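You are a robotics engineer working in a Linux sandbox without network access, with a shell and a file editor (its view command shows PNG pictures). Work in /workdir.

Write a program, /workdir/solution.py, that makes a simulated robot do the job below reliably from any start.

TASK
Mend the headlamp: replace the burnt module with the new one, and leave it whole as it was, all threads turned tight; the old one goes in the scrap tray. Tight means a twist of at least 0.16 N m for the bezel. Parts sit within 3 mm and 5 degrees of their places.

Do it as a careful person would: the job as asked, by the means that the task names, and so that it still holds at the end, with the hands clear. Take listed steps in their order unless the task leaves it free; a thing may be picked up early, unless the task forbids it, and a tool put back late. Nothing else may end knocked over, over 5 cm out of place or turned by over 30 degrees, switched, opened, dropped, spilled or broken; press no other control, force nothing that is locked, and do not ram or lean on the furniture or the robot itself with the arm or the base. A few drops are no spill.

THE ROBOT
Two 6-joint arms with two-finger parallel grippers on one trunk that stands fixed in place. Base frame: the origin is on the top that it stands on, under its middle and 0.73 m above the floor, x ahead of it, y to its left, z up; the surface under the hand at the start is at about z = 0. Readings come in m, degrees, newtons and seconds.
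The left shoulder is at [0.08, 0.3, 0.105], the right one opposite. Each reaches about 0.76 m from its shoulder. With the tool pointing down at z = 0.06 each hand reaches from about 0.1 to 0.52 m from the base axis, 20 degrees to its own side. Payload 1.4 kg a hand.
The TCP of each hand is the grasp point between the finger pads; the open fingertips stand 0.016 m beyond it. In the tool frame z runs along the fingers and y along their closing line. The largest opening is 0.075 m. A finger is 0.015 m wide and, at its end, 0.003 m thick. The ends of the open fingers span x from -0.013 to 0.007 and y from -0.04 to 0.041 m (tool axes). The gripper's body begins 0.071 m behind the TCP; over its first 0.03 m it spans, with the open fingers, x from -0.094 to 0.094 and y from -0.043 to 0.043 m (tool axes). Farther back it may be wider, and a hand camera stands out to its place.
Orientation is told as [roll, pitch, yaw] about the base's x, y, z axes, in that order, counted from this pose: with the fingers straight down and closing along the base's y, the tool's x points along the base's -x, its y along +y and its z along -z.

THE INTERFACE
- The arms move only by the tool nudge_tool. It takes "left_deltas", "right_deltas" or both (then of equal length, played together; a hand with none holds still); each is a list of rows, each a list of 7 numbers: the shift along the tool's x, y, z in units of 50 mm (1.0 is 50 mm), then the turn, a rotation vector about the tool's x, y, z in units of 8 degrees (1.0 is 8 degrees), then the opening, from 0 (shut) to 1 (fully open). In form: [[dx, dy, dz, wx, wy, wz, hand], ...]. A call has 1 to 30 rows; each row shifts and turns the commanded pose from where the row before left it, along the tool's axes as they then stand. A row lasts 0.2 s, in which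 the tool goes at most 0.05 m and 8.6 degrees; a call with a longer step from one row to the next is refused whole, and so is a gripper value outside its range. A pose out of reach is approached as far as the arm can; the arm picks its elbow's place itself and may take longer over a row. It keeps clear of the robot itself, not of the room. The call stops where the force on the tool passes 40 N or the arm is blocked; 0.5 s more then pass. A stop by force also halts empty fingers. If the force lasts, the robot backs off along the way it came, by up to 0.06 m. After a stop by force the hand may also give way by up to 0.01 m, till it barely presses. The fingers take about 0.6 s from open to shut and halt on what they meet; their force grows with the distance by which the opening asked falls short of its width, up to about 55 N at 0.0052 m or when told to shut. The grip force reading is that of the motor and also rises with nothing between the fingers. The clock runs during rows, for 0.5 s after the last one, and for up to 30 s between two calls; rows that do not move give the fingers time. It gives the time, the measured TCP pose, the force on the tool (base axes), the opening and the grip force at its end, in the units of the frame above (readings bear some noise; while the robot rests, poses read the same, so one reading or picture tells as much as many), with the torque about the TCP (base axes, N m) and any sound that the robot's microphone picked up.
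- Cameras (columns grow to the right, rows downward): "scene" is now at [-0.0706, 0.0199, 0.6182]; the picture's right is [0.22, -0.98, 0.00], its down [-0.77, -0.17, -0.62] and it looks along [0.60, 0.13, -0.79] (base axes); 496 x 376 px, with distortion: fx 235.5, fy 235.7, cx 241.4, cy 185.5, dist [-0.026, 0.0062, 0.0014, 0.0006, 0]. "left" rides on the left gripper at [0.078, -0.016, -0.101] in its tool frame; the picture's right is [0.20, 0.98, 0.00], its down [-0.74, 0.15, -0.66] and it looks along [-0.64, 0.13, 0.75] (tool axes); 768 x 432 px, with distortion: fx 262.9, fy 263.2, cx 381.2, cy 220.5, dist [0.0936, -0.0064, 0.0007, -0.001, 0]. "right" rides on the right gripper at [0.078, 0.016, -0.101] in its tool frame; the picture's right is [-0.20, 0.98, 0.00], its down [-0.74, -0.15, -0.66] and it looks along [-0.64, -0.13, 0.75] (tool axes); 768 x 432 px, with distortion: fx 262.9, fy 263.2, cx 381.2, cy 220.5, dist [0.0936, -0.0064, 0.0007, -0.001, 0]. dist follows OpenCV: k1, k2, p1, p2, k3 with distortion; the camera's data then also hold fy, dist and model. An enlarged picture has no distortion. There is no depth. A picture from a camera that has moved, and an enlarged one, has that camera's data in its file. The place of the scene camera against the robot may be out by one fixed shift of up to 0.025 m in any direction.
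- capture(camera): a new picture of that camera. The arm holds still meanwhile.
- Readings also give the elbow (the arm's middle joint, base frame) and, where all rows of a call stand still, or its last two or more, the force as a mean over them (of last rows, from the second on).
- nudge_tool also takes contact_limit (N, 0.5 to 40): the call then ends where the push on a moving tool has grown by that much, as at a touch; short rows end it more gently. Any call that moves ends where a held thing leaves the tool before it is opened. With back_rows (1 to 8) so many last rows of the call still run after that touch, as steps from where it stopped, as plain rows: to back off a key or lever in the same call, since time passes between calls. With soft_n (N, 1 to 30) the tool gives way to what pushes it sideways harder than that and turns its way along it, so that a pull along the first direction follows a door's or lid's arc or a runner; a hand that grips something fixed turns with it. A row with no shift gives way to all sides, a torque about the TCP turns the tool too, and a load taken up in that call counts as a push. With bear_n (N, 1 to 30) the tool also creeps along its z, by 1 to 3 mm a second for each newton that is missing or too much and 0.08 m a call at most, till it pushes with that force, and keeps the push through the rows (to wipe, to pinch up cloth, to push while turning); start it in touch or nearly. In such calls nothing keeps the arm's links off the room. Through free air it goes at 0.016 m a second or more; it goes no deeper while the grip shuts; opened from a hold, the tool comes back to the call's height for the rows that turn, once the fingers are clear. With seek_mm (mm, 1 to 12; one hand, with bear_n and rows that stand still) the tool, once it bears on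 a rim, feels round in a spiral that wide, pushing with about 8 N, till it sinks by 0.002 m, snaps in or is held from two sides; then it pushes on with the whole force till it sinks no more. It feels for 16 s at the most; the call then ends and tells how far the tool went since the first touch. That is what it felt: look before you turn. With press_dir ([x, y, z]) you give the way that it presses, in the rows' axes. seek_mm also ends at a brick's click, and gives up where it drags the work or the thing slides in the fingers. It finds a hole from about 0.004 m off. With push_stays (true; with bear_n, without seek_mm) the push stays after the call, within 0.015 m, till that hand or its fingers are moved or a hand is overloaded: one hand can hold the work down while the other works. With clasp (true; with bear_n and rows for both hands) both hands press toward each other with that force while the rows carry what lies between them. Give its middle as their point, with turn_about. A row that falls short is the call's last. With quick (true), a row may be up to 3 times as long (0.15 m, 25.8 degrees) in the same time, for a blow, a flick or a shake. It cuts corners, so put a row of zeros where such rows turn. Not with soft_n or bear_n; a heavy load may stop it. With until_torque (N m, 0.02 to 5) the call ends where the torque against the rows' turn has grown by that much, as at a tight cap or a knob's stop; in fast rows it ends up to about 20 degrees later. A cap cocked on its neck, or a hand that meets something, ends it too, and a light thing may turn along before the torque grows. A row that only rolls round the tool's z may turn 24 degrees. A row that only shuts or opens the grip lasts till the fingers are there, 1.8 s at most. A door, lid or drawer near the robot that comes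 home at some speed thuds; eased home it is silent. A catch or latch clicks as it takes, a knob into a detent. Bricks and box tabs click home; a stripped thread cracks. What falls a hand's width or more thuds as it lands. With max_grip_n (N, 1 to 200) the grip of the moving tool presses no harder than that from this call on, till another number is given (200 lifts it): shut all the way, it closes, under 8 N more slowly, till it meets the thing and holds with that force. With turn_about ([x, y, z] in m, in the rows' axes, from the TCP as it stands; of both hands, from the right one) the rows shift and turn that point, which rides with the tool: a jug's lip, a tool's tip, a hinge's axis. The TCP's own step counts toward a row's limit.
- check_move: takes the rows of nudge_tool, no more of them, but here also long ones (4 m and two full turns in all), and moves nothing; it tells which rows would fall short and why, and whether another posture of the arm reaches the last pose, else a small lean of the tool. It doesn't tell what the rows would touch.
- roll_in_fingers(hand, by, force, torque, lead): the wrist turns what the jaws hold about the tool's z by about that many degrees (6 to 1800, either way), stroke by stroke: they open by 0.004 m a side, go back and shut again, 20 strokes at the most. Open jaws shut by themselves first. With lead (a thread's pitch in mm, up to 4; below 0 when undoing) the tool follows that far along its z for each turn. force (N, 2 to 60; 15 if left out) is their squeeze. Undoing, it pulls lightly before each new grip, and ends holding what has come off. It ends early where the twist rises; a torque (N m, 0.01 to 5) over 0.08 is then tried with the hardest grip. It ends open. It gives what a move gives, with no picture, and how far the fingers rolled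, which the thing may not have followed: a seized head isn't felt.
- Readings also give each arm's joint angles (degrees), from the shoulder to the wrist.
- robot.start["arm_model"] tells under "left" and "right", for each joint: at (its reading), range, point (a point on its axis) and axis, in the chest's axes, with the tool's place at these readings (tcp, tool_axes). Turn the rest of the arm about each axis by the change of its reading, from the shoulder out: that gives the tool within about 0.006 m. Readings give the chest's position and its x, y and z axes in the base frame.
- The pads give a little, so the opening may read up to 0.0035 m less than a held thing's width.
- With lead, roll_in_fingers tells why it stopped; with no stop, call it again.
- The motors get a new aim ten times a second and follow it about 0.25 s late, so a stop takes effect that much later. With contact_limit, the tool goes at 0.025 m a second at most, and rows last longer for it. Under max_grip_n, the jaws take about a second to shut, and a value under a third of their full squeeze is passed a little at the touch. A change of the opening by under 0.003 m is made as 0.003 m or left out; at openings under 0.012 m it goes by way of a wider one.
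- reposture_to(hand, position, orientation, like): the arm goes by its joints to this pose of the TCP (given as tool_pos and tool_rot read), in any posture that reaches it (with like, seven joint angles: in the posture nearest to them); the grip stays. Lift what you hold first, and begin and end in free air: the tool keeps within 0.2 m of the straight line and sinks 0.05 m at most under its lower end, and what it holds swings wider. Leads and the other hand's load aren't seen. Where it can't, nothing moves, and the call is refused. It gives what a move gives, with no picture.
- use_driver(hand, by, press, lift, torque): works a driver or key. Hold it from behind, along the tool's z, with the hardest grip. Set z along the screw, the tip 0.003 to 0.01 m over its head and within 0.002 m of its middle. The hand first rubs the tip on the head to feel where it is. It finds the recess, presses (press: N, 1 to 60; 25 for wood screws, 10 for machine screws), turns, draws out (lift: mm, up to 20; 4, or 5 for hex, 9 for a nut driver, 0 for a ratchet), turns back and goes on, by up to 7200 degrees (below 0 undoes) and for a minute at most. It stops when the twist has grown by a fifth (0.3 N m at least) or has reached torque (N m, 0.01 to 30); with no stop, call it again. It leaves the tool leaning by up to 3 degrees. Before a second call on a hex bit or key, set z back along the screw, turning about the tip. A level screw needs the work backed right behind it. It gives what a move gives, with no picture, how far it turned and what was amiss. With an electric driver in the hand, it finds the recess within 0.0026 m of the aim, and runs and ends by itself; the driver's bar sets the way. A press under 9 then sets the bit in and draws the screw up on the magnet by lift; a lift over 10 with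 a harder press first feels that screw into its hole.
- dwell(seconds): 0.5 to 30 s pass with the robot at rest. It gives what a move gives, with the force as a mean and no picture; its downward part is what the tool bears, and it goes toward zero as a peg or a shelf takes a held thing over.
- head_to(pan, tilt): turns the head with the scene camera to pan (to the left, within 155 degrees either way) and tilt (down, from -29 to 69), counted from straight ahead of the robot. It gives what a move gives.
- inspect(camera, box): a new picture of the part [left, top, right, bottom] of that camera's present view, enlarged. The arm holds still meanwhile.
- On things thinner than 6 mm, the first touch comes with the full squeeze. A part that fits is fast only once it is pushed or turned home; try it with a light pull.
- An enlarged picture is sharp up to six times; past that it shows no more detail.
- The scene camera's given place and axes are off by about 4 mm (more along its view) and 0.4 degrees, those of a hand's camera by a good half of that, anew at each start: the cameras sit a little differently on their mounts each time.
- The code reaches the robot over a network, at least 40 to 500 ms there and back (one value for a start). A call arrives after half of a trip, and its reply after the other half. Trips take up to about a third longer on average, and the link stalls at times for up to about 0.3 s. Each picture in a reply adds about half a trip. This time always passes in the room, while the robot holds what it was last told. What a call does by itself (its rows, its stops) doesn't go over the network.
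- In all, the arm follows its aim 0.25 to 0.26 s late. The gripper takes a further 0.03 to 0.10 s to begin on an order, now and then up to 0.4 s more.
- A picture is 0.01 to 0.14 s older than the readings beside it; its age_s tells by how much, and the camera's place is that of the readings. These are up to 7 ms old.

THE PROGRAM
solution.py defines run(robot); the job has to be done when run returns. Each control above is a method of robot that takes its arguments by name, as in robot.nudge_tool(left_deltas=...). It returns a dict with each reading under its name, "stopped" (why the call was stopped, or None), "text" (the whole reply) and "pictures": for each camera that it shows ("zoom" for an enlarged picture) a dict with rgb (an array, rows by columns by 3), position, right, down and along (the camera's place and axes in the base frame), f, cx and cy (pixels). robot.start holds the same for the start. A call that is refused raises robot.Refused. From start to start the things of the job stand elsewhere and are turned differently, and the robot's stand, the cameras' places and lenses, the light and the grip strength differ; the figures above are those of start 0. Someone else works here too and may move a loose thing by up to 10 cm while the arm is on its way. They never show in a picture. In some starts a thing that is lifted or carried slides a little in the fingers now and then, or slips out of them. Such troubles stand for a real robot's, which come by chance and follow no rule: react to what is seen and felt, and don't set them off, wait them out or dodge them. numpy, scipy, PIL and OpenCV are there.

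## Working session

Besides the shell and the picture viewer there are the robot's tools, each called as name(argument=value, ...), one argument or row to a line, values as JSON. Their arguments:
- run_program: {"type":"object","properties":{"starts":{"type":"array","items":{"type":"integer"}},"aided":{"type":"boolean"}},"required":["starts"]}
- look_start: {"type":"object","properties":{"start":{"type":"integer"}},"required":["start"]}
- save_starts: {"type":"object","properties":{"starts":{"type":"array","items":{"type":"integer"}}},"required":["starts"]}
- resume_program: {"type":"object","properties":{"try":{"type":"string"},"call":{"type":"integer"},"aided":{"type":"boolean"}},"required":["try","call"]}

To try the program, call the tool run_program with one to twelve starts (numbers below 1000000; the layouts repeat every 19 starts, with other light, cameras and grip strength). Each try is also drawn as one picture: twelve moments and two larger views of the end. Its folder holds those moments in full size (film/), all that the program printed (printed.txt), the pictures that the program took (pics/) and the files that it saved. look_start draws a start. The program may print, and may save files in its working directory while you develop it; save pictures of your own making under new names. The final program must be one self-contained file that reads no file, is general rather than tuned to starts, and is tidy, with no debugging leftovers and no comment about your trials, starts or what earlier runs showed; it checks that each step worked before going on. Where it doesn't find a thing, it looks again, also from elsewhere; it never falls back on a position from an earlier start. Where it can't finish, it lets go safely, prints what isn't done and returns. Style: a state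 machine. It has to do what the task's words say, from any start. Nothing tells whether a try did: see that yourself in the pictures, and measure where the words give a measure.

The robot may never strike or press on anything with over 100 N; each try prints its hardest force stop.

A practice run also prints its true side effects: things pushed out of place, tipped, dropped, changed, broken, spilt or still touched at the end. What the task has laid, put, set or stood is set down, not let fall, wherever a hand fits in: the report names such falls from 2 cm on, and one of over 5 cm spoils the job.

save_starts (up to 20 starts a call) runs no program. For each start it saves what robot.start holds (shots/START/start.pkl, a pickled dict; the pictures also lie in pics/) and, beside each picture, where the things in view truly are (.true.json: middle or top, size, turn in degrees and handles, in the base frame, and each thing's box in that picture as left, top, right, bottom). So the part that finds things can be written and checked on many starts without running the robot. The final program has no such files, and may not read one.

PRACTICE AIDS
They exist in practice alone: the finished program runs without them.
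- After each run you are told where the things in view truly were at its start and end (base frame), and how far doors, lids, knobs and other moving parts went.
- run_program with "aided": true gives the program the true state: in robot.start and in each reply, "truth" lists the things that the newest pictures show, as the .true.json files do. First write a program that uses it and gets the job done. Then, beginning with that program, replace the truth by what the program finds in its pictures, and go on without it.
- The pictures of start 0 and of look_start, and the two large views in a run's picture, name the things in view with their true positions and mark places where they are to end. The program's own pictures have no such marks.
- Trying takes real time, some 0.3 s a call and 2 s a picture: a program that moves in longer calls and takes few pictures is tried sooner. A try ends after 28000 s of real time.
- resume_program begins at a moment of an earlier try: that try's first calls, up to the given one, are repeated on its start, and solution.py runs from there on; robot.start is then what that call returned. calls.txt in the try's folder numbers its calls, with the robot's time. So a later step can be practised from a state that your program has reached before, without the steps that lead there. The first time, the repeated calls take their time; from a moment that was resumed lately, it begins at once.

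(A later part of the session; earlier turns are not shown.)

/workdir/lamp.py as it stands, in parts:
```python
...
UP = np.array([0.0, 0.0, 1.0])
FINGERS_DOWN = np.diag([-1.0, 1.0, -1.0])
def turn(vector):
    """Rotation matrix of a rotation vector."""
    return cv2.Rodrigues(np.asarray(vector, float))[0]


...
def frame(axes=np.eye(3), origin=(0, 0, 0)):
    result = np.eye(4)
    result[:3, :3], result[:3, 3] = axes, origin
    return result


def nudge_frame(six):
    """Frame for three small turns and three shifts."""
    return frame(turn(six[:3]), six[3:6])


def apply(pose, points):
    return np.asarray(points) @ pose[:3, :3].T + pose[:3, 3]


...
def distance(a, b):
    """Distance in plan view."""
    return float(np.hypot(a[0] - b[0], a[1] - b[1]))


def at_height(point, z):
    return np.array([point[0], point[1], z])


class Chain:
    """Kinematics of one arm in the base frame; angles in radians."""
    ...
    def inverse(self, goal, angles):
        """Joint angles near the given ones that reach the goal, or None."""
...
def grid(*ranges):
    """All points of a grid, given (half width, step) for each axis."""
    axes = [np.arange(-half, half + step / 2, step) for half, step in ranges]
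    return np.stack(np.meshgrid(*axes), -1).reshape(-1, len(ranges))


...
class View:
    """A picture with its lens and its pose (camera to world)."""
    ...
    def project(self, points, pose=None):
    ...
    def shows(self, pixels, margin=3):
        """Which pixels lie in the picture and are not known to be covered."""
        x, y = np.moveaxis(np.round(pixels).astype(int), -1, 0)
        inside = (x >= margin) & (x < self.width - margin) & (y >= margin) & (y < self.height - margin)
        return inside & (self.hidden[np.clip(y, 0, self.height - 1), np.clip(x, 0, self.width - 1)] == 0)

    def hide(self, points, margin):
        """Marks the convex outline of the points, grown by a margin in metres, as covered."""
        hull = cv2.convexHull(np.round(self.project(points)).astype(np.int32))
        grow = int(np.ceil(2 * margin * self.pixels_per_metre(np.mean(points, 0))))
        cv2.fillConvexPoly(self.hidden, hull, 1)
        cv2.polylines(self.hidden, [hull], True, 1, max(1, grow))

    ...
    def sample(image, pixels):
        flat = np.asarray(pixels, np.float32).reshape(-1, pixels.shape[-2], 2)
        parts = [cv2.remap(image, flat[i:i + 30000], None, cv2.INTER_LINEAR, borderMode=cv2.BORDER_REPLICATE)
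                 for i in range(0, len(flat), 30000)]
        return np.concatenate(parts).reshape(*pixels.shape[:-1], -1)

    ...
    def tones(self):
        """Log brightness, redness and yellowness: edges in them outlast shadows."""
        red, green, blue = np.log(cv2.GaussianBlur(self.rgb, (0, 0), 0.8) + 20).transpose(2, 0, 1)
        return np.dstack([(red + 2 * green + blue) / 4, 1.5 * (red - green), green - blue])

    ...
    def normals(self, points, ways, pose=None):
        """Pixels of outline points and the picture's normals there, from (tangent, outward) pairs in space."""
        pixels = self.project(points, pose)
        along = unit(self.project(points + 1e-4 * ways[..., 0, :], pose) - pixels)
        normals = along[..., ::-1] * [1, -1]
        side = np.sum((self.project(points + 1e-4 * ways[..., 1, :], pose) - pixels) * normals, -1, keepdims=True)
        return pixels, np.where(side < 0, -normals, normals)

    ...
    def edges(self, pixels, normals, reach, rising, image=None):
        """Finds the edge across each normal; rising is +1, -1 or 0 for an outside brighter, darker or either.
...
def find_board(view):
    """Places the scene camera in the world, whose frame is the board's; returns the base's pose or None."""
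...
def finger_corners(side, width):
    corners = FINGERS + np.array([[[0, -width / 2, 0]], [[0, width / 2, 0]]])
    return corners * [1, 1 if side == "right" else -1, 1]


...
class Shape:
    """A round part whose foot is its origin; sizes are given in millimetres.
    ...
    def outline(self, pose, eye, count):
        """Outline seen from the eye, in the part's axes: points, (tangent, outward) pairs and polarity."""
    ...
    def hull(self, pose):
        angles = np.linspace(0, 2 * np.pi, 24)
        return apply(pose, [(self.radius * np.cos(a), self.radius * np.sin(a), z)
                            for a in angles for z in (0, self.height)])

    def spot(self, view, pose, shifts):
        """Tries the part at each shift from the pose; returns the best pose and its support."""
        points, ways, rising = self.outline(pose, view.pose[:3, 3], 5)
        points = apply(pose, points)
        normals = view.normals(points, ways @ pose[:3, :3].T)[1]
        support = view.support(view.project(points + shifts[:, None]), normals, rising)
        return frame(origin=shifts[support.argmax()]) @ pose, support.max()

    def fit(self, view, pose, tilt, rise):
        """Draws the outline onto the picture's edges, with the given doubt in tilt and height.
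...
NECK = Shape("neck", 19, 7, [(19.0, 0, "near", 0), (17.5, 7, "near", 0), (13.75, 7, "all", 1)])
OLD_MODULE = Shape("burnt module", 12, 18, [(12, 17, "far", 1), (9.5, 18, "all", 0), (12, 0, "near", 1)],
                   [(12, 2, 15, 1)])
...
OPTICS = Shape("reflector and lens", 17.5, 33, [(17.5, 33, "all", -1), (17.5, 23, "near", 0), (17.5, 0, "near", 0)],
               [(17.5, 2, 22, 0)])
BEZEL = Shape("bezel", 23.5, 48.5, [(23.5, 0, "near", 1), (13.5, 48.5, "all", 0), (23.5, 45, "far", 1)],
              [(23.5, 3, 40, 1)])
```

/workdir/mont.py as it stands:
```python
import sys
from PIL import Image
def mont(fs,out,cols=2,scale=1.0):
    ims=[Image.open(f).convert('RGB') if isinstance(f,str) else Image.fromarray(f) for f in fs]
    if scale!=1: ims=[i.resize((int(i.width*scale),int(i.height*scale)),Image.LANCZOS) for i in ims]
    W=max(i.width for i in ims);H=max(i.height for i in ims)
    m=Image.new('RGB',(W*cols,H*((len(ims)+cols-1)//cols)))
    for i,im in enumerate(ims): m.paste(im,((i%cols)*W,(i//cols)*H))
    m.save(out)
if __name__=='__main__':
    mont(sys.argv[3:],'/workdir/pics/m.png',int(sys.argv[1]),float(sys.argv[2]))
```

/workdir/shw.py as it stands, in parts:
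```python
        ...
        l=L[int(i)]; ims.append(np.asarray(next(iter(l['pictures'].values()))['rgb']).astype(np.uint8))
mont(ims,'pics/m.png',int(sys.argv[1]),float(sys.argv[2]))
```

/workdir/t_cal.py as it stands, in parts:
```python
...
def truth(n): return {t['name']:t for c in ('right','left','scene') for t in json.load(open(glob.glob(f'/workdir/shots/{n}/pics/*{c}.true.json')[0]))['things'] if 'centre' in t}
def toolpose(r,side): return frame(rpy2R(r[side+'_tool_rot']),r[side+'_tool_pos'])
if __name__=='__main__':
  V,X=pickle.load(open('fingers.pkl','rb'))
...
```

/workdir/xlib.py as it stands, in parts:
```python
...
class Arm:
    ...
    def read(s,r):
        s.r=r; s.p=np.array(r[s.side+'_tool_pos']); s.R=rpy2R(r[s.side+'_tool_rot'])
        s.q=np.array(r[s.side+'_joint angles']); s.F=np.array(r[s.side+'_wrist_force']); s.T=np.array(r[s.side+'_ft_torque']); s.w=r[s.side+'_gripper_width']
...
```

```bash
cd /workdir; cat > t_part.py <<'E'
from t_cal import *
import lamp,sys
np.set_printoptions(precision=2)
D=pickle.load(open('ds6.pkl','rb')); Bc=np.array([.365,-.05,0]); LAMP=np.array([.32,-.05,0])-Bc
def hide_fingers(v,tool,w,side='right'):
    for cs in finger_corners(side,w): v.hide(apply(tool,cs),0.001)
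def view(k):
    d=D[k]; v=View(d['pic']); v.pose=d['cam']; hide_fingers(v,d['tool'],d['w']); return v
def draw(v,items):
    im=np.clip(v.rgb*(1-.3*v.hidden[...,None]),0,255).astype(np.uint8).copy()
    for sh,pose in items:
        pts,ways,r=sh.outline(pose,v.pose[:3,3],14); px,n=v.normals(apply(pose,pts),ways@pose[:3,:3].T); f,cl=v.edges(px,n,3,r)
        for p,g,c in zip(px,f,cl):
            m=np.linalg.norm(p-g); cv2.circle(im,tuple(np.round(p*16).astype(int)),20,(0,255,0) if c and m<1 else (255,255,0) if c else (255,0,0),-1,cv2.LINE_AA,4)
    return im
# (run, wide, zoom, [(shape, where)])
A=lambda z:('at',LAMP+[0,0,z])
CASES=[('009',23,24,[(OPTICS,A(.055)),(NECK,A(.043))]),('009',27,28,[(OPTICS,A(.055)),(NECK,A(.043))]),
 ('011',10,11,[(OPTICS,('held',.021))]),('011',16,17,[(OPTICS,('at',np.array([.24,-.053,.012])-Bc))]),('011',22,23,[(OLD_MODULE,A(.043)),(NECK,A(.043))]),
 ('014',4,5,[(OLD_MODULE,('held',.027)),(NECK,A(.043))]),('014',8,9,[(OLD_MODULE,('held',.027)),(NECK,A(.043))]),('014',11,12,[(OLD_MODULE,('held',.027)),(NECK,A(.043))]),
 ('014',16,17,[(OLD_MODULE,('held',.027)),(NECK,A(.043))]),('014',24,25,[(OLD_MODULE,('held',.027)),(NECK,A(.043))]),('014',32,33,[(OLD_MODULE,('held',.027)),(NECK,A(.043))]),('014',48,49,[(OLD_MODULE,('held',.027)),(NECK,A(.043))]),
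 ('015',6,7,[(OPTICS,('at',np.array([.24,-.053,.012])-Bc))]),('015',14,15,[(OPTICS,('held',.022)),(NECK,A(.043))]),('015',20,21,[(OPTICS,('held',.022)),(NECK,A(.043))]),('015',28,29,[(OPTICS,('held',.022)),(NECK,A(.043))]),
 ('015',44,45,[(OPTICS,('held',.022)),(NECK,A(.043))]),('015',76,77,[(OPTICS,A(.055)),(NECK,A(.043))]),('015',80,81,[(BEZEL,('at',np.array([.25,-.169,.012])-Bc))]),('015',84,85,[(BEZEL,('at',np.array([.25,-.169,.012])-Bc))]),
 ('015',89,90,[(BEZEL,('held',.034))]),('015',93,94,[(BEZEL,('held',.034)),(NECK,A(.043))]),('008',10,10,[(BEZEL,A(.0435))]),('008',13,17,[(BEZEL,A(.0435))])]
def solve(case,verbose=True):
    run,iw,iz,items=case; w=view((run,iw)); z=view((run,iz)); res=[]
    for sh,(kind,x) in items:
        if kind=='at': p0=frame(origin=x); sh_=grid((.007,.001),(.007,.001),(.002,.001)); tilt,rise=.01,.001
        else: p0=frame(origin=D[run,iw]['tool'][:3,3]-x*UP); sh_=grid((.005,.001),(.005,.001),(.005,.001)); tilt,rise=.06,.005
        t0=time.time(); p1,s=sh.spot(w,p0,sh_); p2,s2=sh.fit(w,p1,tilt,rise); p3,s3=sh.fit(z,p2,tilt,rise)
        if verbose: print(run,iw,sh.name[:8],kind,'spot',(p1[:3,3]+Bc)*1000,round(s,2),'wide',(p2[:3,3]+Bc)*1000,round(s2,2),'zoom',(p3[:3,3]+Bc)*1000,np.degrees(p3[:2,2]),round(s3,2),round(time.time()-t0,2))
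        res.append((sh,p3,z.hidden.copy()))
        w.hide(sh.hull(p3),.0005); z.hide(sh.hull(p3),.0005)
    return z,res
if __name__=='__main__':
    ims=[]
    for case in CASES:
        z,res=solve(case); z.hidden=res[0][2]; ims.append(draw(z,[r[:2] for r in res]))
    mont([ims[i] for i in (0,2,4,7,13,19,21,23)],'pics/m.png',2)
E
python3 t_part.py
```

```text
009 23 reflecto at spot [321. -49.  53.] 0.81 wide [320.91 -49.56  53.76] 0.87 zoom [320.65 -49.37  54.24] [-0.35 -0.55] 0.74 0.1
009 23 neck at spot [320. -52.  41.] 0.8 wide [320.91 -52.1   41.06] 0.31 zoom [320.46 -52.41  41.13] [ 0.05 -0.03] 0.24 0.04
009 27 reflecto at spot [325. -45.  53.] 0.59 wide [322.08 -47.28  54.  ] 0.73 zoom [323.37 -46.54  54.28] [-1.73 -0.22] 0.41 0.06
009 27 neck at spot [322. -48.  42.] 0.82 wide [321.41 -47.89  42.22] 0.81 zoom [320.53 -48.48  43.1 ] [ 0.02 -0.  ] 0.86 0.03
011 10 reflecto held spot [239.44 -53.07  10.77] 0.68 wide [239.32 -53.86  12.55] 0.89 zoom [239.86 -53.2   11.58] [-0.99 -0.66] 0.77 0.05
011 16 reflecto at spot [239. -54.  13.] 0.78 wide [238.98 -54.14  12.94] 0.87 zoom [239.45 -53.57  12.24] [-0.51 -0.47] 0.96 0.05
011 22 burnt mo at spot [321. -50.  43.] 0.64 wide [320.28 -49.89  42.45] 0.56 zoom [319.65 -50.06  43.5 ] [-0.21  0.04] 0.67 0.05
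011 22 neck at spot [320. -50.  42.] 0.85 wide [319.97 -49.77  42.05] 0.66 zoom [320.37 -49.54  41.71] [-0.19  0.05] 0.78 0.03
014 4 burnt mo held spot [320.   -48.91  44.3 ] 0.69 wide [319.25 -48.11  44.51] 0.34 zoom [319.38 -48.26  44.68] [-1.83  0.29] 0.28 0.05
014 4 neck at spot [319. -50.  44.] 0.83 wide [319.06 -49.81  43.95] 0.71 zoom [319.55 -49.44  43.63] [-0.5  -0.06] 0.69 0.03
014 8 burnt mo held spot [321.96 -47.38  57.85] 0.7 wide [323.14 -46.26  55.57] 0.68 zoom [321.94 -46.92  58.35] [-1.74 -1.05] 0.9 0.06
014 8 neck at spot [320. -50.  42.] 0.84 wide [320.21 -49.56  41.84] 0.72 zoom [320.25 -49.15  41.73] [-0.18 -0.15] 0.61 0.04
014 11 burnt mo held spot [321.65 -47.07  85.4 ] 0.78 wide [320.31 -47.49  88.13] 0.73 zoom [320.7  -47.18  87.2 ] [-2.51 -1.64] 0.96 0.05
014 11 neck at spot [320. -50.  41.] 0.81 wide [320.01 -49.08  40.86] 0.7 zoom [320.2  -48.86  41.28] [0.04 0.06] 0.53 0.03
014 16 burnt mo held spot [320.66 -47.73  59.36] 0.69 wide [321.68 -46.42  56.99] 0.65 zoom [320.67 -47.14  59.51] [-1.36 -1.1 ] 0.87 0.05
014 16 neck at spot [320. -49.  43.] 0.85 wide [319.9  -49.3   42.79] 0.59 zoom [319.74 -48.93  42.92] [ 0.11 -0.02] 0.59 0.03
014 24 burnt mo held spot [319.5  -49.66  59.34] 0.65 wide [320.49 -48.62  57.17] 0.61 zoom [319.59 -48.96  59.27] [-1.29 -1.13] 0.84 0.04
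014 24 neck at spot [320. -49.  42.] 0.87 wide [320.31 -49.04  41.93] 0.62 zoom [319.96 -48.63  42.18] [ 0.14 -0.15] 0.57 0.03
014 32 burnt mo held spot [320.9  -47.31  58.57] 0.69 wide [321.99 -45.89  56.07] 0.66 zoom [320.96 -46.8   58.84] [-1.54 -1.  ] 0.82 0.04
014 32 neck at spot [320. -50.  42.] 0.84 wide [320.22 -49.4   41.74] 0.65 zoom [320.1  -48.93  41.62] [-0.03 -0.13] 0.59 0.03
014 48 burnt mo held spot [323.6  -47.9   60.11] 0.59 wide [322.45 -48.21  61.94] 0.52 zoom [321.85 -48.94  63.56] [-2.89  1.79] 0.45 0.05
014 48 neck at spot [320. -49.  41.] 0.84 wide [320.4  -49.03  40.91] 0.74 zoom [320.26 -48.67  41.17] [-0.33 -0.16] 0.63 0.03
015 6 reflecto at spot [240. -53.  10.] 0.76 wide [239.48 -53.01  11.33] 0.87 zoom [239.14 -53.02  12.42] [-0.28 -0.2 ] 0.73 0.05
015 14 reflecto held spot [321.71 -46.51  74.31] 0.78 wide [320.9  -46.93  76.12] 0.97 zoom [320.04 -47.21  78.73] [-1.33 -0.81] 0.77 0.05
015 14 neck at spot [320. -49.  41.] 0.87 wide [320.01 -49.    40.97] 0.58 zoom [320.39 -48.85  41.04] [-0.17 -0.31] 0.59 0.03
015 20 reflecto held spot [321.66 -47.5   68.53] 0.79 wide [320.79 -48.06  70.5 ] 0.96 zoom [321.25 -47.75  70.36] [-1.15 -0.13] 0.68 0.05
015 20 neck at spot [319. -50.  44.] 0.86 wide [318.86 -49.44  44.05] 0.57 zoom [319.49 -49.39  43.94] [ 0.1  -0.02] 0.61 0.03
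015 28 reflecto held spot [317.89 -50.79  68.66] 0.78 wide [317.19 -51.2   70.44] 0.95 zoom [317.4  -50.86  70.21] [-0.73 -0.24] 0.78 0.04
015 28 neck at spot [320. -49.  41.] 0.83 wide [320.58 -49.14  41.24] 0.85 zoom [320.32 -48.87  41.43] [-0.07 -0.15] 0.61 0.03
015 44 reflecto held spot [320.84 -46.72  70.55] 0.79 wide [320.04 -47.17  72.49] 0.97 zoom [320.21 -46.97  72.77] [-1.11 -0.48] 0.76 0.05
015 44 neck at spot [319. -50.  44.] 0.87 wide [318.73 -49.42  44.07] 0.57 zoom [319.3  -49.39  44.07] [0.12 0.03] 0.6 0.03
015 76 reflecto at spot [321. -49.  53.] 0.84 wide [320.6  -48.95  53.65] 0.91 zoom [320.36 -48.81  54.04] [-0.68 -0.27] 0.84 0.05
015 76 neck at spot [319. -49.  44.] 0.78 wide [318.73 -48.89  44.1 ] 0.62 zoom [319.07 -48.8   43.86] [-0.2  -0.26] 0.67 0.03
015 80 bezel at spot [ 250. -169.   12.] 0.71 wide [ 250.14 -168.62   12.31] 0.59 zoom [ 249.94 -168.38   12.59] [-0.21 -1.06] 0.4 0.05
015 84 bezel at spot [ 249. -169.   14.] 0.71 wide [ 249.62 -168.45   13.57] 0.61 zoom [ 249.36 -168.4    13.85] [0.17 0.12] 0.56 0.05
015 89 bezel held spot [ 251.21 -167.05   97.33] 0.67 wide [ 251.28 -167.32   99.46] 0.85 zoom [ 250.9  -167.23  100.13] [-2.8  -1.41] 0.66 0.05
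015 93 bezel held spot [318.62 -48.3   94.41] 0.74 wide [318.66 -48.51  96.26] 0.95 zoom [318.48 -48.97  97.1 ] [-0.2  -2.34] 0.63 0.06
015 93 neck at spot [321. -53.  45.] 0.65 wide [321.09 -53.28  44.98] 0.38 zoom [321.02 -53.22  44.98] [ 0.02 -0.04] 0.23 0.03
008 10 bezel at spot [318.  -50.   44.5] 0.74 wide [319.63 -49.58  44.08] 0.62 zoom [319.68 -49.61  44.02] [-0.16  0.32] 0.61 0.05
008 13 bezel at spot [319.  -50.   43.5] 0.82 wide [319.55 -50.47  43.89] 0.58 zoom [320.03 -49.97  44.26] [-0.45 -0.42] 0.14 0.05
```

View /workdir/pics/m.png

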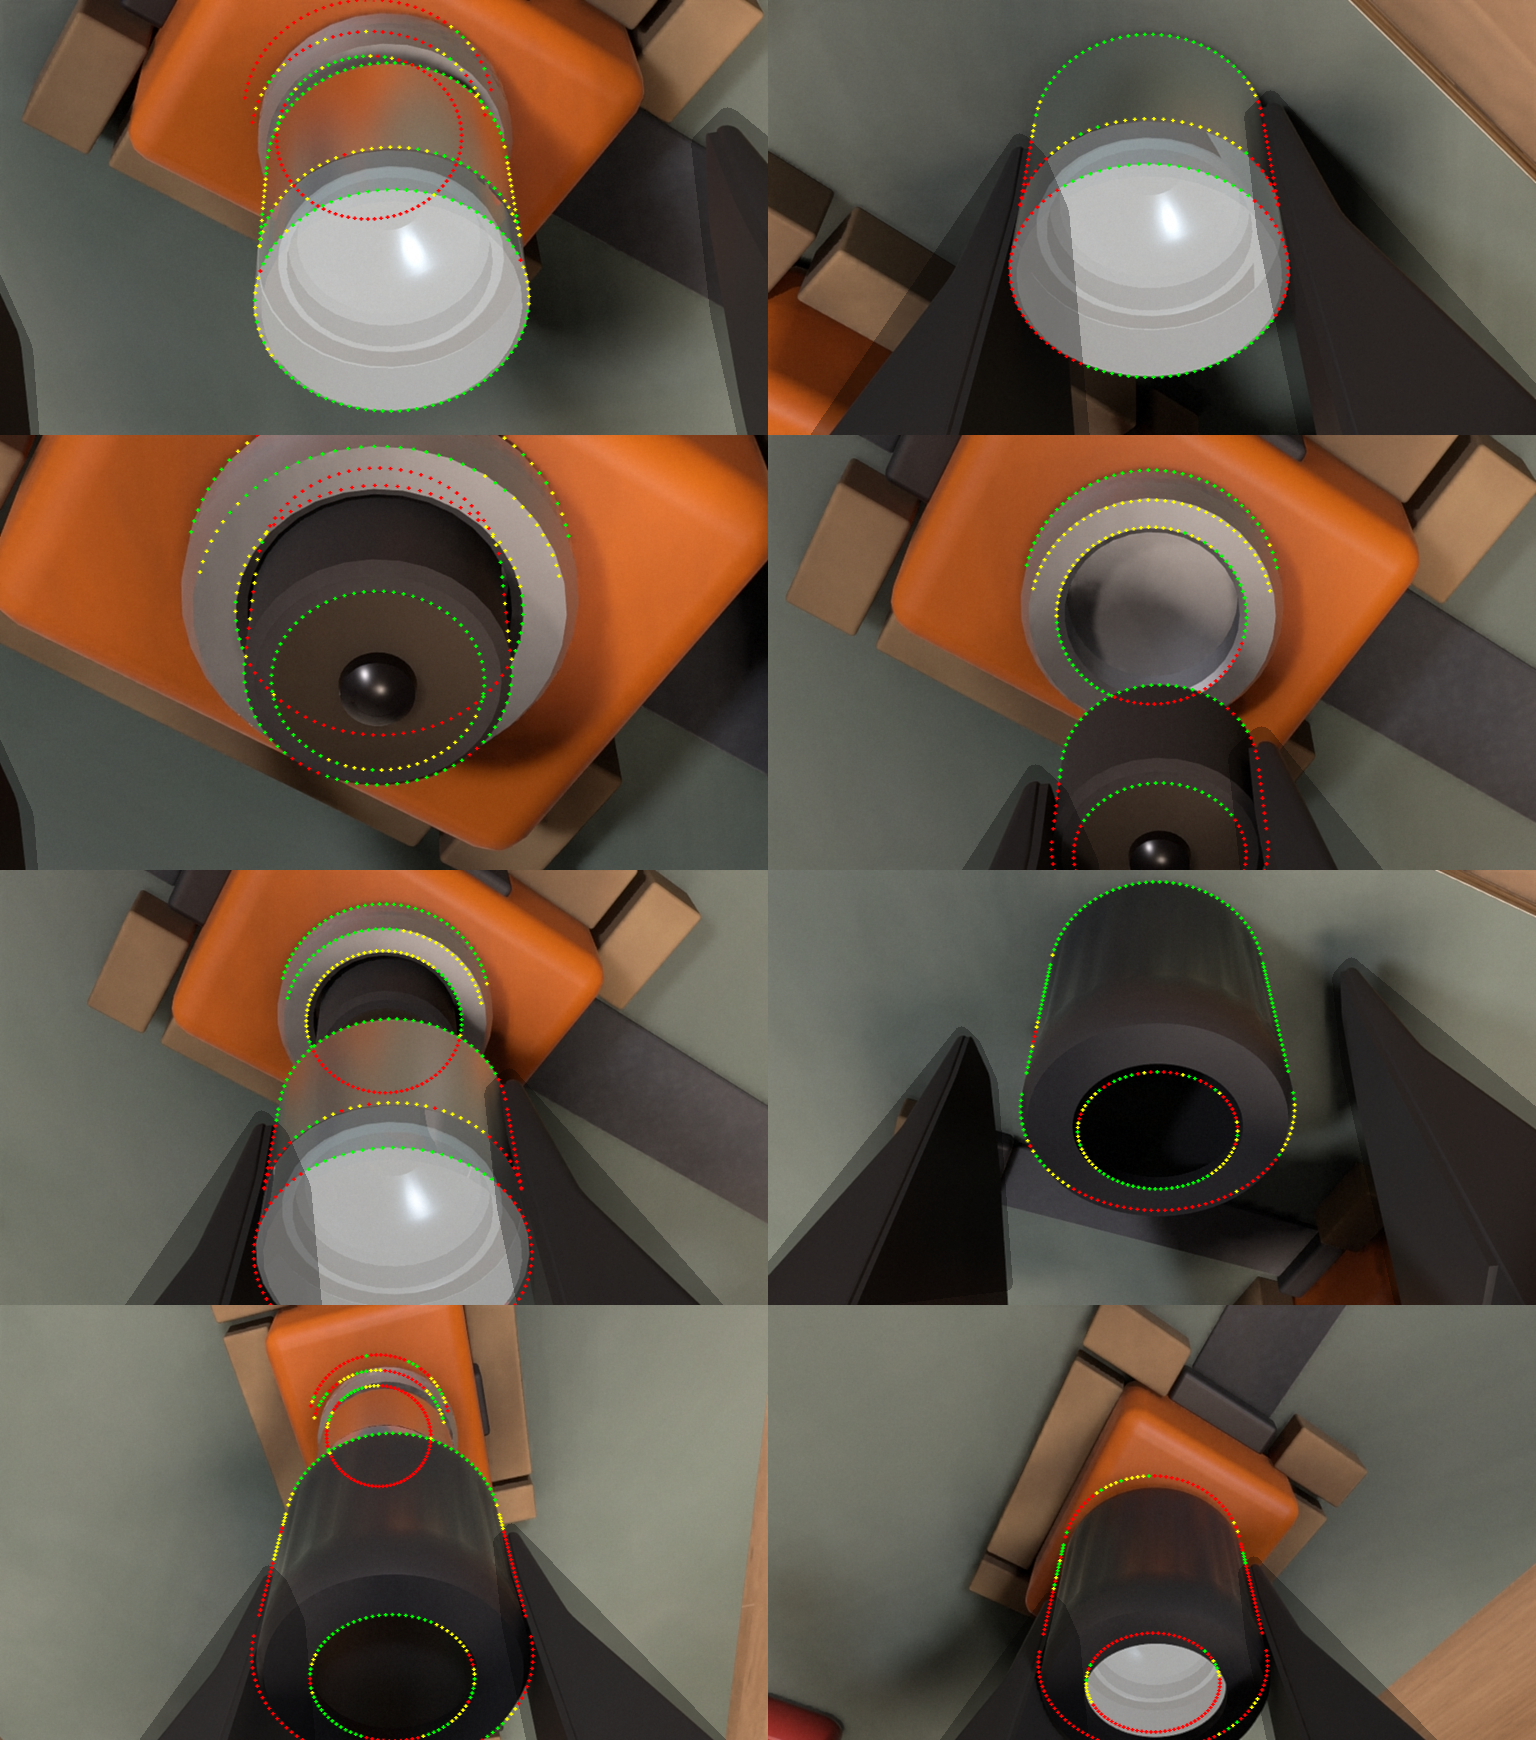

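```bash
cd /workdir; cat > bundle.py <<'E'
from t_cal import *
from scipy.optimize import least_squares
import copy
def bundle(sh,obs,rounds=(6,4,3,2.5,2),free_r=True,verbose=True):
    """obs: [view,pose,z or None,tilt sd]"""
    nr=len(sh.rings); nw=len(sh.walls)
    for reach in rounds:
        data=[]
        for v,pose,z,ts in obs:
            pts,ways,r=sh.outline(pose,v.pose[:3,3],14); px,n=v.normals(apply(pose,pts),ways@pose[:3,:3].T); f,cl=v.edges(px,n,reach,r)
            rad=np.hypot(pts[:,0],pts[:,1])*1000; idx=np.zeros(len(pts),int)
            k=0
            for j,g in enumerate(sh.rings):
                m=len(Shape('',sh.radius*1000,1,[g]).outline(pose,v.pose[:3,3],14)[0]); idx[k:k+m]=j; k+=m
            for j,g in enumerate(sh.walls):
                m=len(Shape('',sh.radius*1000,1,[],[g]).outline(pose,v.pose[:3,3],14)[0]); idx[k:k+m]=nr+j; k+=m
            data.append((pts[cl],ways[cl,1],idx[cl],f[cl],n[cl],np.bincount(idx[v.shows(px)],minlength=nr+nw)))
        K=2*(nr+nw); hfix=[j for j,g in enumerate(sh.rings) if g[1]==0]+list(range(nr,nr+nw))
        def res(x,i):
            v,pose,z,ts=obs[i]; pts,out,idx,f,n,_=data[i]; s=x[:K].reshape(-1,2); p=pose@nudge_frame(x[K:])
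            m=np.sum((v.project(apply(p,pts+out*s[idx,:1]+UP*s[idx,1:]))-f)*n,1)
            return m,np.r_[p[:2,2]/ts,x[K+2]*1e3,0 if z is None else (p[2,3]-z)/.0004]
        N=len(obs); x=np.zeros(K+6*N); sc=reach/3
        for it in range(4):
            H=np.zeros((len(x),len(x))); g=np.zeros(len(x))
            for i in range(N):
                ii=np.r_[np.arange(K),K+6*i+np.arange(6)]; y=x[ii]; m,pr=res(y,i); r=np.r_[m,pr]
                Jm=np.stack([(np.concatenate(res(y+1e-6*e,i))-r)/1e-6 for e in np.eye(len(y))],1)
                w=np.r_[1/(2*sc*(1+(m/sc)**2))**2,np.ones(len(pr))]; H[np.ix_(ii,ii)]+=(Jm.T*w)@Jm; g[ii]+=Jm.T@(w*r)
            P=np.r_[np.tile([1/.001**2,1/.002**2],nr+nw),np.tile([1,1,1,1e4,1e4,1e4],N)]
            for j in hfix: P[2*j+1]=1e14
            x-=np.linalg.solve(H+np.diag(P),g+P*x)
        s=x[:K].reshape(-1,2)*1000
        sh.rings=[(round(float(g[0]+s[j,0]),2),round(float(g[1]+s[j,1]),2) if g[1] else 0,*g[2:]) for j,g in enumerate(sh.rings)]
        sh.walls=[(round(float(g[0]+s[nr+j,0]),2),*g[1:]) for j,g in enumerate(sh.walls)]
        ms=[res(x[np.r_[np.arange(K),K+6*i+np.arange(6)]],i)[0] for i in range(N)]
        for i in range(N): obs[i][1]=obs[i][1]@nudge_frame(x[K+6*i:K+6*i+6])
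    idx=np.concatenate([d[2] for d in data]); m=np.concatenate(ms); tot=sum(d[5] for d in data)
    print(sh.name,N,sh.rings,sh.walls); print('   inlier',[round(float(np.sum(abs(m[idx==j])<1)/max(1,tot[j])),2) for j in range(nr+nw)],'mad',[round(float(np.median(abs(m[idx==j]))),2) if (idx==j).any() else None for j in range(nr+nw)])
    if verbose:
        for o in obs: print('     ',o[1][:3,3]*1000,np.degrees(o[1][:2,2]),o[2])
E
python3 - <<'E'
import re
s=open('/workdir/t_part.py').read()
s=s.replace("for cs in finger_corners(side,w): v.hide(apply(tool,cs),0.001)","for cs in finger_corners(side,w): v.hide(apply(tool,[*cs[2:],[.008,cs[2,1],-.05]]),0.0005)")
s=s.replace(",('008',13,17,[(BEZEL,A(.0435))])",",('008',17,17,[(BEZEL,A(.0435))]),('008',26,26,[(BEZEL,A(.0445))]),('008',35,35,[(BEZEL,A(.045))]),('016',4,4,[(BEZEL,('held',.032))])")
open('/workdir/t_part.py','w').write(s)
E
cat > t_b.py <<'E'
from t_part import *
from bundle import bundle
import copy
for rep in range(2):
  O={}
  for case in CASES:
    z,res=solve(case,False)
    for (sh,pose,hid),(_,(kind,x)) in zip(res,case[3]):
        v=copy.copy(z); v.hidden=hid
        if sh is NECK and case[:2] in(('009',23),('015',93)): continue
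        if case[:2]==('009',27) and sh is OPTICS or case[:2]==('008',10): continue
        zz=x[2] if kind=='at' and (sh is NECK or x[2]<.02 or sh is OLD_MODULE) else None
        O.setdefault(sh,[]).append([v,pose,zz,.005 if kind=='at' else .05])
  for sh,obs in O.items(): bundle(sh,obs,verbose=rep==1)
E
python3 t_b.py
```

```text
reflector and lens 9 [(17.7, 31.97, 'all', -1), (17.77, 23.03, 'near', 0), (17.63, 0, 'near', 0)] [(17.72, 2, 22, 0)]
   inlier [0.98, 0.93, 1.0, 0.83] mad [0.2, 0.43, 0.17, 0.23]
neck 14 [(18.97, 0, 'near', 0), (17.7, 6.95, 'near', 0), (13.57, 6.95, 'all', 1)] []
   inlier [0.91, 0.99, 0.94] mad [0.23, 0.19, 0.13]
burnt module 8 [(12.13, 16.2, 'far', 1), (9.64, 17.39, 'all', 0), (12.12, 0, 'near', 1)] [(12.18, 2, 15, 1)]
   inlier [0.8, 0.87, 0.57, 0.53] mad [0.27, 0.18, 0.14, 0.09]
bezel 8 [(23.55, 0, 'near', 1), (14.5, 48.64, 'all', 0), (22.42, 48.16, 'far', 1)] [(23.64, 3, 40, 1)]
   inlier [0.77, 0.85, 0.55, 0.6] mad [0.15, 0.14, 0.42, 0.24]
reflector and lens 9 [(17.7, 31.97, 'all', -1), (17.77, 23.03, 'near', 0), (17.63, 0, 'near', 0)] [(17.72, 2, 22, 0)]
   inlier [0.98, 0.92, 1.0, 0.83] mad [0.2, 0.43, 0.17, 0.23]
      [-44.48   0.55  54.8 ] [ 0.38 -0.04] None
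      [-125.5    -3.41   12.47] [-0.22 -0.13] None
      [-125.39   -3.44   11.91] [0.02 0.01] 0.012
      [-125.22   -2.41   12.12] [-0.23 -0.16] 0.012
      [-44.32   3.21  77.04] [0.09 0.12] None
      [-44.24   2.2   71.09] [-0.01  0.17] None
      [-48.01  -1.06  71.18] [0.11 0.19] None
      [-45.1    3.05  73.18] [-0.02 -0.06] None
      [-44.55   1.21  54.04] [0.   0.18] None
neck 14 [(18.97, 0, 'near', 0), (17.7, 6.95, 'near', 0), (13.57, 6.95, 'all', 1)] []
   inlier [0.91, 0.99, 0.94] mad [0.24, 0.19, 0.14]
      [-44.6    1.52  43.16] [0.07 0.02] 0.043
      [-45.01   0.26  43.02] [-0.05  0.1 ] 0.043
      [-45.26   0.68  43.01] [-0.03  0.08] 0.043
      [-45.27   0.59  43.09] [-0.07  0.09] 0.043
      [-45.38   0.87  43.  ] [-0.07  0.04] 0.043
      [-45.35   1.07  42.95] [-0.08  0.07] 0.043
      [-45.38   1.22  42.95] [-0.08  0.08] 0.043
      [-45.41   0.82  42.93] [-0.09  0.06] 0.043
      [-45.41   0.95  43.01] [-0.07  0.08] 0.043
      [-45.32   0.88  42.95] [-0.05  0.07] 0.043
      [-45.3    0.85  43.02] [-0.06  0.07] 0.043
      [-45.33   0.9   43.02] [-0.01  0.1 ] 0.043
      [-45.42   0.86  42.97] [-0.06  0.07] 0.043
      [-45.46   1.34  43.  ] [-0.09  0.03] 0.043
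burnt module 8 [(12.1, 16.17, 'far', 1), (9.61, 17.37, 'all', 0), (12.08, 0, 'near', 1)] [(12.16, 2, 15, 1)]
   inlier [0.55, 0.71, 0.63, 0.46] mad [0.32, 0.2, 0.16, 0.15]
      [-43.21   1.15  43.  ] [ 0.02 -0.03] 0.043
      [-45.29   1.38  43.14] [-0.43 -0.27] None
      [-43.32   2.96  58.88] [-0.7  -0.53] None
      [-43.43   3.36  85.1 ] [-0.75 -0.51] None
      [-44.7    2.6   60.36] [-0.49 -0.52] None
      [-45.88   0.62  60.39] [-0.51 -0.41] None
      [-46.77   1.39  65.27] [-2.49 -1.15] None
      [-40.75   3.22  58.07] [-0.33 -3.45] None
bezel 8 [(23.54, 0, 'near', 1), (14.52, 48.59, 'all', 0), (22.27, 48.36, 'far', 1)] [(23.64, 3, 40, 1)]
   inlier [0.83, 0.91, 0.61, 0.62] mad [0.12, 0.14, 0.32, 0.23]
      [-114.85 -118.35   11.81] [0.06 0.15] 0.012
      [-115.01 -118.16   12.25] [0.13 0.18] 0.012
      [-112.85 -116.72   95.99] [-0.33 -0.13] None
      [-46.27   2.22  93.25] [0.13 0.25] None
      [-46.85   1.83  45.41] [-0.2  -0.31] None
      [-48.24   1.76  46.27] [-0.15 -0.27] None
      [-47.69   1.32  45.96] [-0.04 -0.02] None
      [-46.41   0.93  79.1 ] [0.07 0.37] None
```

```bash
cd /workdir
cat > t_col.py <<'E'
from t_cal import *
for n in range(19):
    T=truth(n); L=np.array(T['headlamp body']['centre']); m=np.array(T['new module']['centre']); t=T['scrap tray']; tr=np.array(t['centre'])
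    r=lambda p:(round(distance(p,(.06,.3)),3),round(distance(p,(.06,-.3)),3))
    print(n,L[:2],r(L),'mod',(m-L)[:2].round(3).tolist(),r(m),'tray',(tr-L)[:2].round(3).tolist(),t['yaw'],r(tr),T['headlamp body']['yaw'],T['headlamp board']['yaw'])
print([v for k,v in T.items() if 'leaf' in k])
R=[]
for n in [*range(19),*range(100,120)]:
    S=pickle.load(open(f'shots/{n}/start.pkl','rb')); v=View(S['pictures']['scene']); B=find_board(v); T=truth(n); Bc=np.array([*T['headlamp board']['centre'][:2],0])
    g=np.median(v.tones[v.board],0); L=np.array(T['headlamp body']['centre'])-Bc
    P=[at_height(L,.043)+[0,.028,0],at_height(L,.043)+[0,-.028,0],at_height(np.array(T['scrap tray']['centre'])-Bc,.02),at_height(np.array(T['new module']['centre'])-Bc,.031),[-.2,0,0],[0,-.28,0]]
    R.append(np.r_[[g],v.sample(v.tones,v.project(np.array(P)))-g])
R=np.array(R)
for i,k in enumerate(['board','orange','orange','tray','module','wood','wood']): print(k,np.percentile(R[:,i],[0,10,50,90,100],0).T.round(2).tolist())
E
python3 t_col.py
```

```text
0 [ 0.32 -0.1 ] (0.477, 0.327) mod [0.083, -0.044] (0.56, 0.376) tray [0.096, 0.185] -90.0 (0.415, 0.524) -90.0 -90.0
1 [ 0.27 -0.05] (0.408, 0.326) mod [0.123, -0.036] (0.509, 0.395) tray [0.096, 0.185] -90.0 (0.347, 0.531) -90.0 -90.0
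2 [0.32 0.  ] (0.396, 0.396) mod [0.105, -0.172] (0.596, 0.386) tray [0.096, 0.185] -90.0 (0.373, 0.601) -90.0 -90.0
3 [ 0.27 -0.05] (0.408, 0.326) mod [0.117, -0.157] (0.603, 0.339) tray [0.105, -0.031] -142.0 (0.494, 0.383) -90.0 -90.0
4 [0.22 0.  ] (0.34, 0.34) mod [0.11, -0.15] (0.524, 0.308) tray [0.097, 0.021] -118.0 (0.379, 0.411) -90.0 -90.0
5 [ 0.32 -0.05] (0.435, 0.36) mod [0.152, -0.094] (0.605, 0.44) tray [0.096, 0.185] -90.0 (0.391, 0.561) -90.0 -90.0
6 [ 0.32 -0.05] (0.435, 0.36) mod [0.115, -0.07] (0.562, 0.415) tray [0.096, 0.185] -90.0 (0.391, 0.561) -90.0 -90.0
7 [0.32 0.  ] (0.396, 0.396) mod [0.109, -0.112] (0.552, 0.413) tray [0.096, 0.185] -90.0 (0.373, 0.601) -90.0 -90.0
8 [0.32 0.  ] (0.396, 0.396) mod [0.067, -0.207] (0.603, 0.339) tray [0.122, -0.015] -73.0 (0.494, 0.476) -90.0 -90.0
9 [ 0.27 -0.1 ] (0.451, 0.289) mod [0.094, 0.015] (0.49, 0.372) tray [0.096, 0.185] -90.0 (0.373, 0.491) -90.0 -90.0
10 [0.32 0.05] (0.36, 0.435) mod [0.101, -0.063] (0.477, 0.46) tray [0.096, 0.185] -90.0 (0.361, 0.642) -90.0 -90.0
11 [0.32 0.  ] (0.396, 0.396) mod [0.136, -0.046] (0.525, 0.47) tray [0.096, 0.185] -90.0 (0.373, 0.601) -90.0 -90.0
12 [0.32 0.  ] (0.396, 0.396) mod [0.073, -0.011] (0.455, 0.44) tray [0.096, 0.185] -90.0 (0.373, 0.601) -90.0 -90.0
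13 [0.27 0.1 ] (0.289, 0.451) mod [0.122, -0.126] (0.465, 0.43) tray [0.096, 0.185] -90.0 (0.305, 0.66) -90.0 -90.0
14 [ 0.32 -0.05] (0.435, 0.36) mod [0.14, -0.178] (0.662, 0.405) tray [0.094, 0.032] -97.0 (0.475, 0.452) -90.0 -90.0
15 [0.32 0.  ] (0.396, 0.396) mod [0.102, -0.187] (0.606, 0.378) tray [0.096, 0.185] -90.0 (0.373, 0.601) -90.0 -90.0
16 [ 0.32 -0.1 ] (0.477, 0.327) mod [0.117, -0.179] (0.69, 0.377) tray [0.096, 0.185] -90.0 (0.415, 0.524) -90.0 -90.0
17 [0.32 0.  ] (0.396, 0.396) mod [0.137, -0.082] (0.55, 0.452) tray [0.096, 0.185] -90.0 (0.373, 0.601) -90.0 -90.0
18 [0.32 0.05] (0.36, 0.435) mod [0.075, -0.045] (0.446, 0.452) tray [0.096, 0.185] -90.0 (0.361, 0.642) -90.0 -90.0
[{'name': 'headlamp leaflet', 'centre': [0.633, 0.05, 0.133], 'size': [0.42, 0.193, 0.265], 'yaw': -90.0, 'tilt': 0, 'foot_top_z': [0.0, 0.265], 'box': [219, 96, 347, 192]}]Traceback (most recent call last):
  File "/workdir/t_col.py", line 11, in <module>
    P=[at_height(L,.043)+[0,.028,0],at_height(L,.043)+[0,-.028,0],at_height(np.array(T['scrap tray']['centre'])-Bc,.02),at_height(np.array(T['new module']['centre'])-Bc,.031),[-.2,0,0],[0,-.28,0]]
                                                                                                                                           ~^^^^^^^^^^^^^^
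KeyError: 'new module'
```

```bash
cd /workdir; sed -i "s/T=truth(n); Bc=/T=truth(n%100+(5 if n>=100 else 0)) if 0 else truth(n%19); Bc=/" t_col.py; python3 t_col.py | tail -7
cat > t_reach.py <<'E'
from t_cal import *
S=pickle.load(open('shots/2/start.pkl','rb')); ch=Chain(S,'right'); print(np.degrees(ch.limits).tolist(),np.degrees(ch.home),ch.points*1000,ch.axes)
def pose(P,spin,lean):
    b=np.arctan2(P[1]+.3,P[0]-.06); return frame(turn((b-np.radians(spin))*UP)@turn([0,-np.radians(lean),0])@FINGERS_DOWN,P)
for z in (.078,.128):
  for spin in (-105,-90,-60,0,60,90,105):
    for lean in (0,10):
        q=ch.inverse(pose(np.array([.32,0,z]),spin,lean),np.r_[.8,ch.home[1:5],np.radians(spin)]); print(z,spin,lean,None if q is None else np.degrees(q).round(1))
E
python3 t_reach.py; python3 t_arm.py x
```

```text
board [[4.72, 4.77, 4.87, 4.91, 4.95], [-0.13, -0.07, -0.02, 0.01, 0.1], [0.06, 0.09, 0.12, 0.13, 0.16]]
orange [[-0.26, -0.24, -0.19, -0.16, -0.14], [0.77, 0.78, 0.81, 0.84, 0.87], [0.29, 0.33, 0.35, 0.41, 0.44]]
orange [[-0.24, -0.21, -0.12, -0.02, -0.0], [0.66, 0.68, 0.77, 0.82, 0.86], [0.26, 0.29, 0.34, 0.39, 0.42]]
tray [[-0.45, -0.41, -0.37, -0.34, -0.29], [1.34, 1.38, 1.41, 1.45, 1.46], [-0.0, 0.02, 0.03, 0.04, 0.05]]
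module [[0.28, 0.36, 0.43, 0.51, 0.56], [0.1, 0.12, 0.14, 0.17, 0.18], [-0.02, 0.0, 0.02, 0.07, 0.15]]
wood [[0.0, 0.04, 0.08, 0.11, 0.14], [0.35, 0.36, 0.37, 0.4, 0.41], [0.11, 0.14, 0.15, 0.16, 0.17]]
wood [[-0.13, -0.08, 0.03, 0.07, 0.08], [0.32, 0.34, 0.37, 0.38, 0.39], [0.09, 0.11, 0.13, 0.14, 0.14]]
[[-148.0, 173.0], [-88.0, 118.00000000000001], [2.0, 175.0], [-88.0, 88.0], [2.0, 178.0], [-118.00000000000001, 118.00000000000001]] [ 0.48 26.27 73.88 81.62 89.45  0.32] [[  59.8 -300.    64.3]
 [  79.8 -299.8  105.2]
 [ 196.6 -298.8  342. ]
 [ 448.4 -296.7  357.9]
 [ 485.6 -296.4  282.7]
 [ 445.  -296.4  248.6]] [[ 0.    0.    1.  ]
 [-0.01  1.    0.  ]
 [-0.01  1.    0.  ]
 [-0.01  1.    0.  ]
 [-1.   -0.01  0.03]
 [-0.03  0.01 -1.  ]]
0.078 -105 0 [ 55.3  26.3  82.9  70.9  90.  -98.7]
0.078 -105 10 [  51.1   28.2   78.9   75.2   80.3 -103.2]
0.078 -90 0 [ 55.4  29.   78.9  72.2  90.  -83.7]
0.078 -90 10 [ 51.1  28.3  78.7  72.6  80.  -87.9]
0.078 -60 0 [ 54.3  34.3  70.7  75.1  90.  -54.8]
0.078 -60 10 [ 50.8  28.5  78.5  67.7  81.5 -57.9]
0.078 0 0 [49.1 39.8 61.6 78.6 90.  -0. ]
0.078 0 10 [49.1 28.7 78.3 62.9 90.  -0. ]
0.078 60 0 [43.9 34.3 70.7 75.1 90.  54.8]
0.078 60 10 [47.3 28.5 78.5 67.7 98.5 57.8]
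0.078 90 0 [42.7 29.  78.8 72.2 90.  83.7]
0.078 90 10 [ 47.   28.3  78.8  72.6 100.   87.9]
0.078 105 0 [42.8 26.3 82.8 70.9 90.  98.7]
0.078 105 10 [ 47.   28.2  78.9  75.2  99.7 103.1]
0.128 -105 0 [ 55.3  26.4  71.4  82.3  90.  -98.7]
0.128 -105 10 [  51.1   28.8   66.7   86.9   80.3 -103.2]
0.128 -90 0 [ 55.4  29.4  66.9  83.7  90.  -83.7]
0.128 -90 10 [ 51.1  28.8  66.5  84.3  80.  -87.9]
0.128 -60 0 [ 54.3  35.5  57.3  87.2  90.  -54.8]
0.128 -60 10 [ 50.8  29.   66.3  79.4  81.5 -57.9]
0.128 0 0 [49.1 42.5 45.6 91.9 90.  -0. ]
0.128 0 10 [49.1 29.3 66.1 74.6 90.  -0. ]
0.128 60 0 [43.9 35.5 57.3 87.2 90.  54.8]
0.128 60 10 [47.3 29.  66.3 79.4 98.5 57.8]
0.128 90 0 [42.7 29.4 66.9 83.7 90.  83.7]
0.128 90 10 [ 47.   28.8  66.5  84.3 100.   87.9]
0.128 105 0 [42.8 26.4 71.4 82.3 90.  98.7]
0.128 105 10 [ 47.   28.7  66.7  86.8  99.7 103.1]
004_start4 right dq [1.24 0.1  0.28 2.82 4.61 1.21] board [-10.86  -3.35   1.12]
004_start4 left dq [ 0.2   0.16 -0.42 -1.65  1.21  2.75] board [10.3   0.38  0.92]
  half [1.   1.27] play sd [0.12 0.04 0.05 0.04 0.03 0.03] base z -3.4996198025756304
  half [0.79 0.95] play sd [0.1  0.02 0.02 0.02 0.02 0.03] base z -2.7096695679954785
004_start7 right dq [ 0.33  0.51 -0.17  0.68  0.48 -1.42] board [-2.58  0.3  -0.73]
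004_start7 left dq [-0.1   0.42  0.09  3.78  1.56 -1.04] board [-12.58   3.16   2.18]
  half [0.62 0.48] play sd [0.12 0.03 0.04 0.03 0.03 0.03] base z -0.3770956877587822
  half [1.25 1.85] play sd [0.13 0.04 0.06 0.06 0.03 0.03] base z -3.083055511849982
012_start4 right dq [1.19 0.21 0.73 2.23 4.43 1.08] board [-10.47  -3.09  -0.99]
012_start4 left dq [ 0.13  0.18 -0.06 -2.07  1.01  2.57] board [10.48  0.61 -0.42]
  half [0.42 0.79] play sd [0.05 0.01 0.03 0.04 0.03 0.02] base z -1.0005500570830879
  half [0.55 0.31] play sd [0.03 0.02 0.02 0.02 0.01 0.01] base z -0.34877586744352695
```

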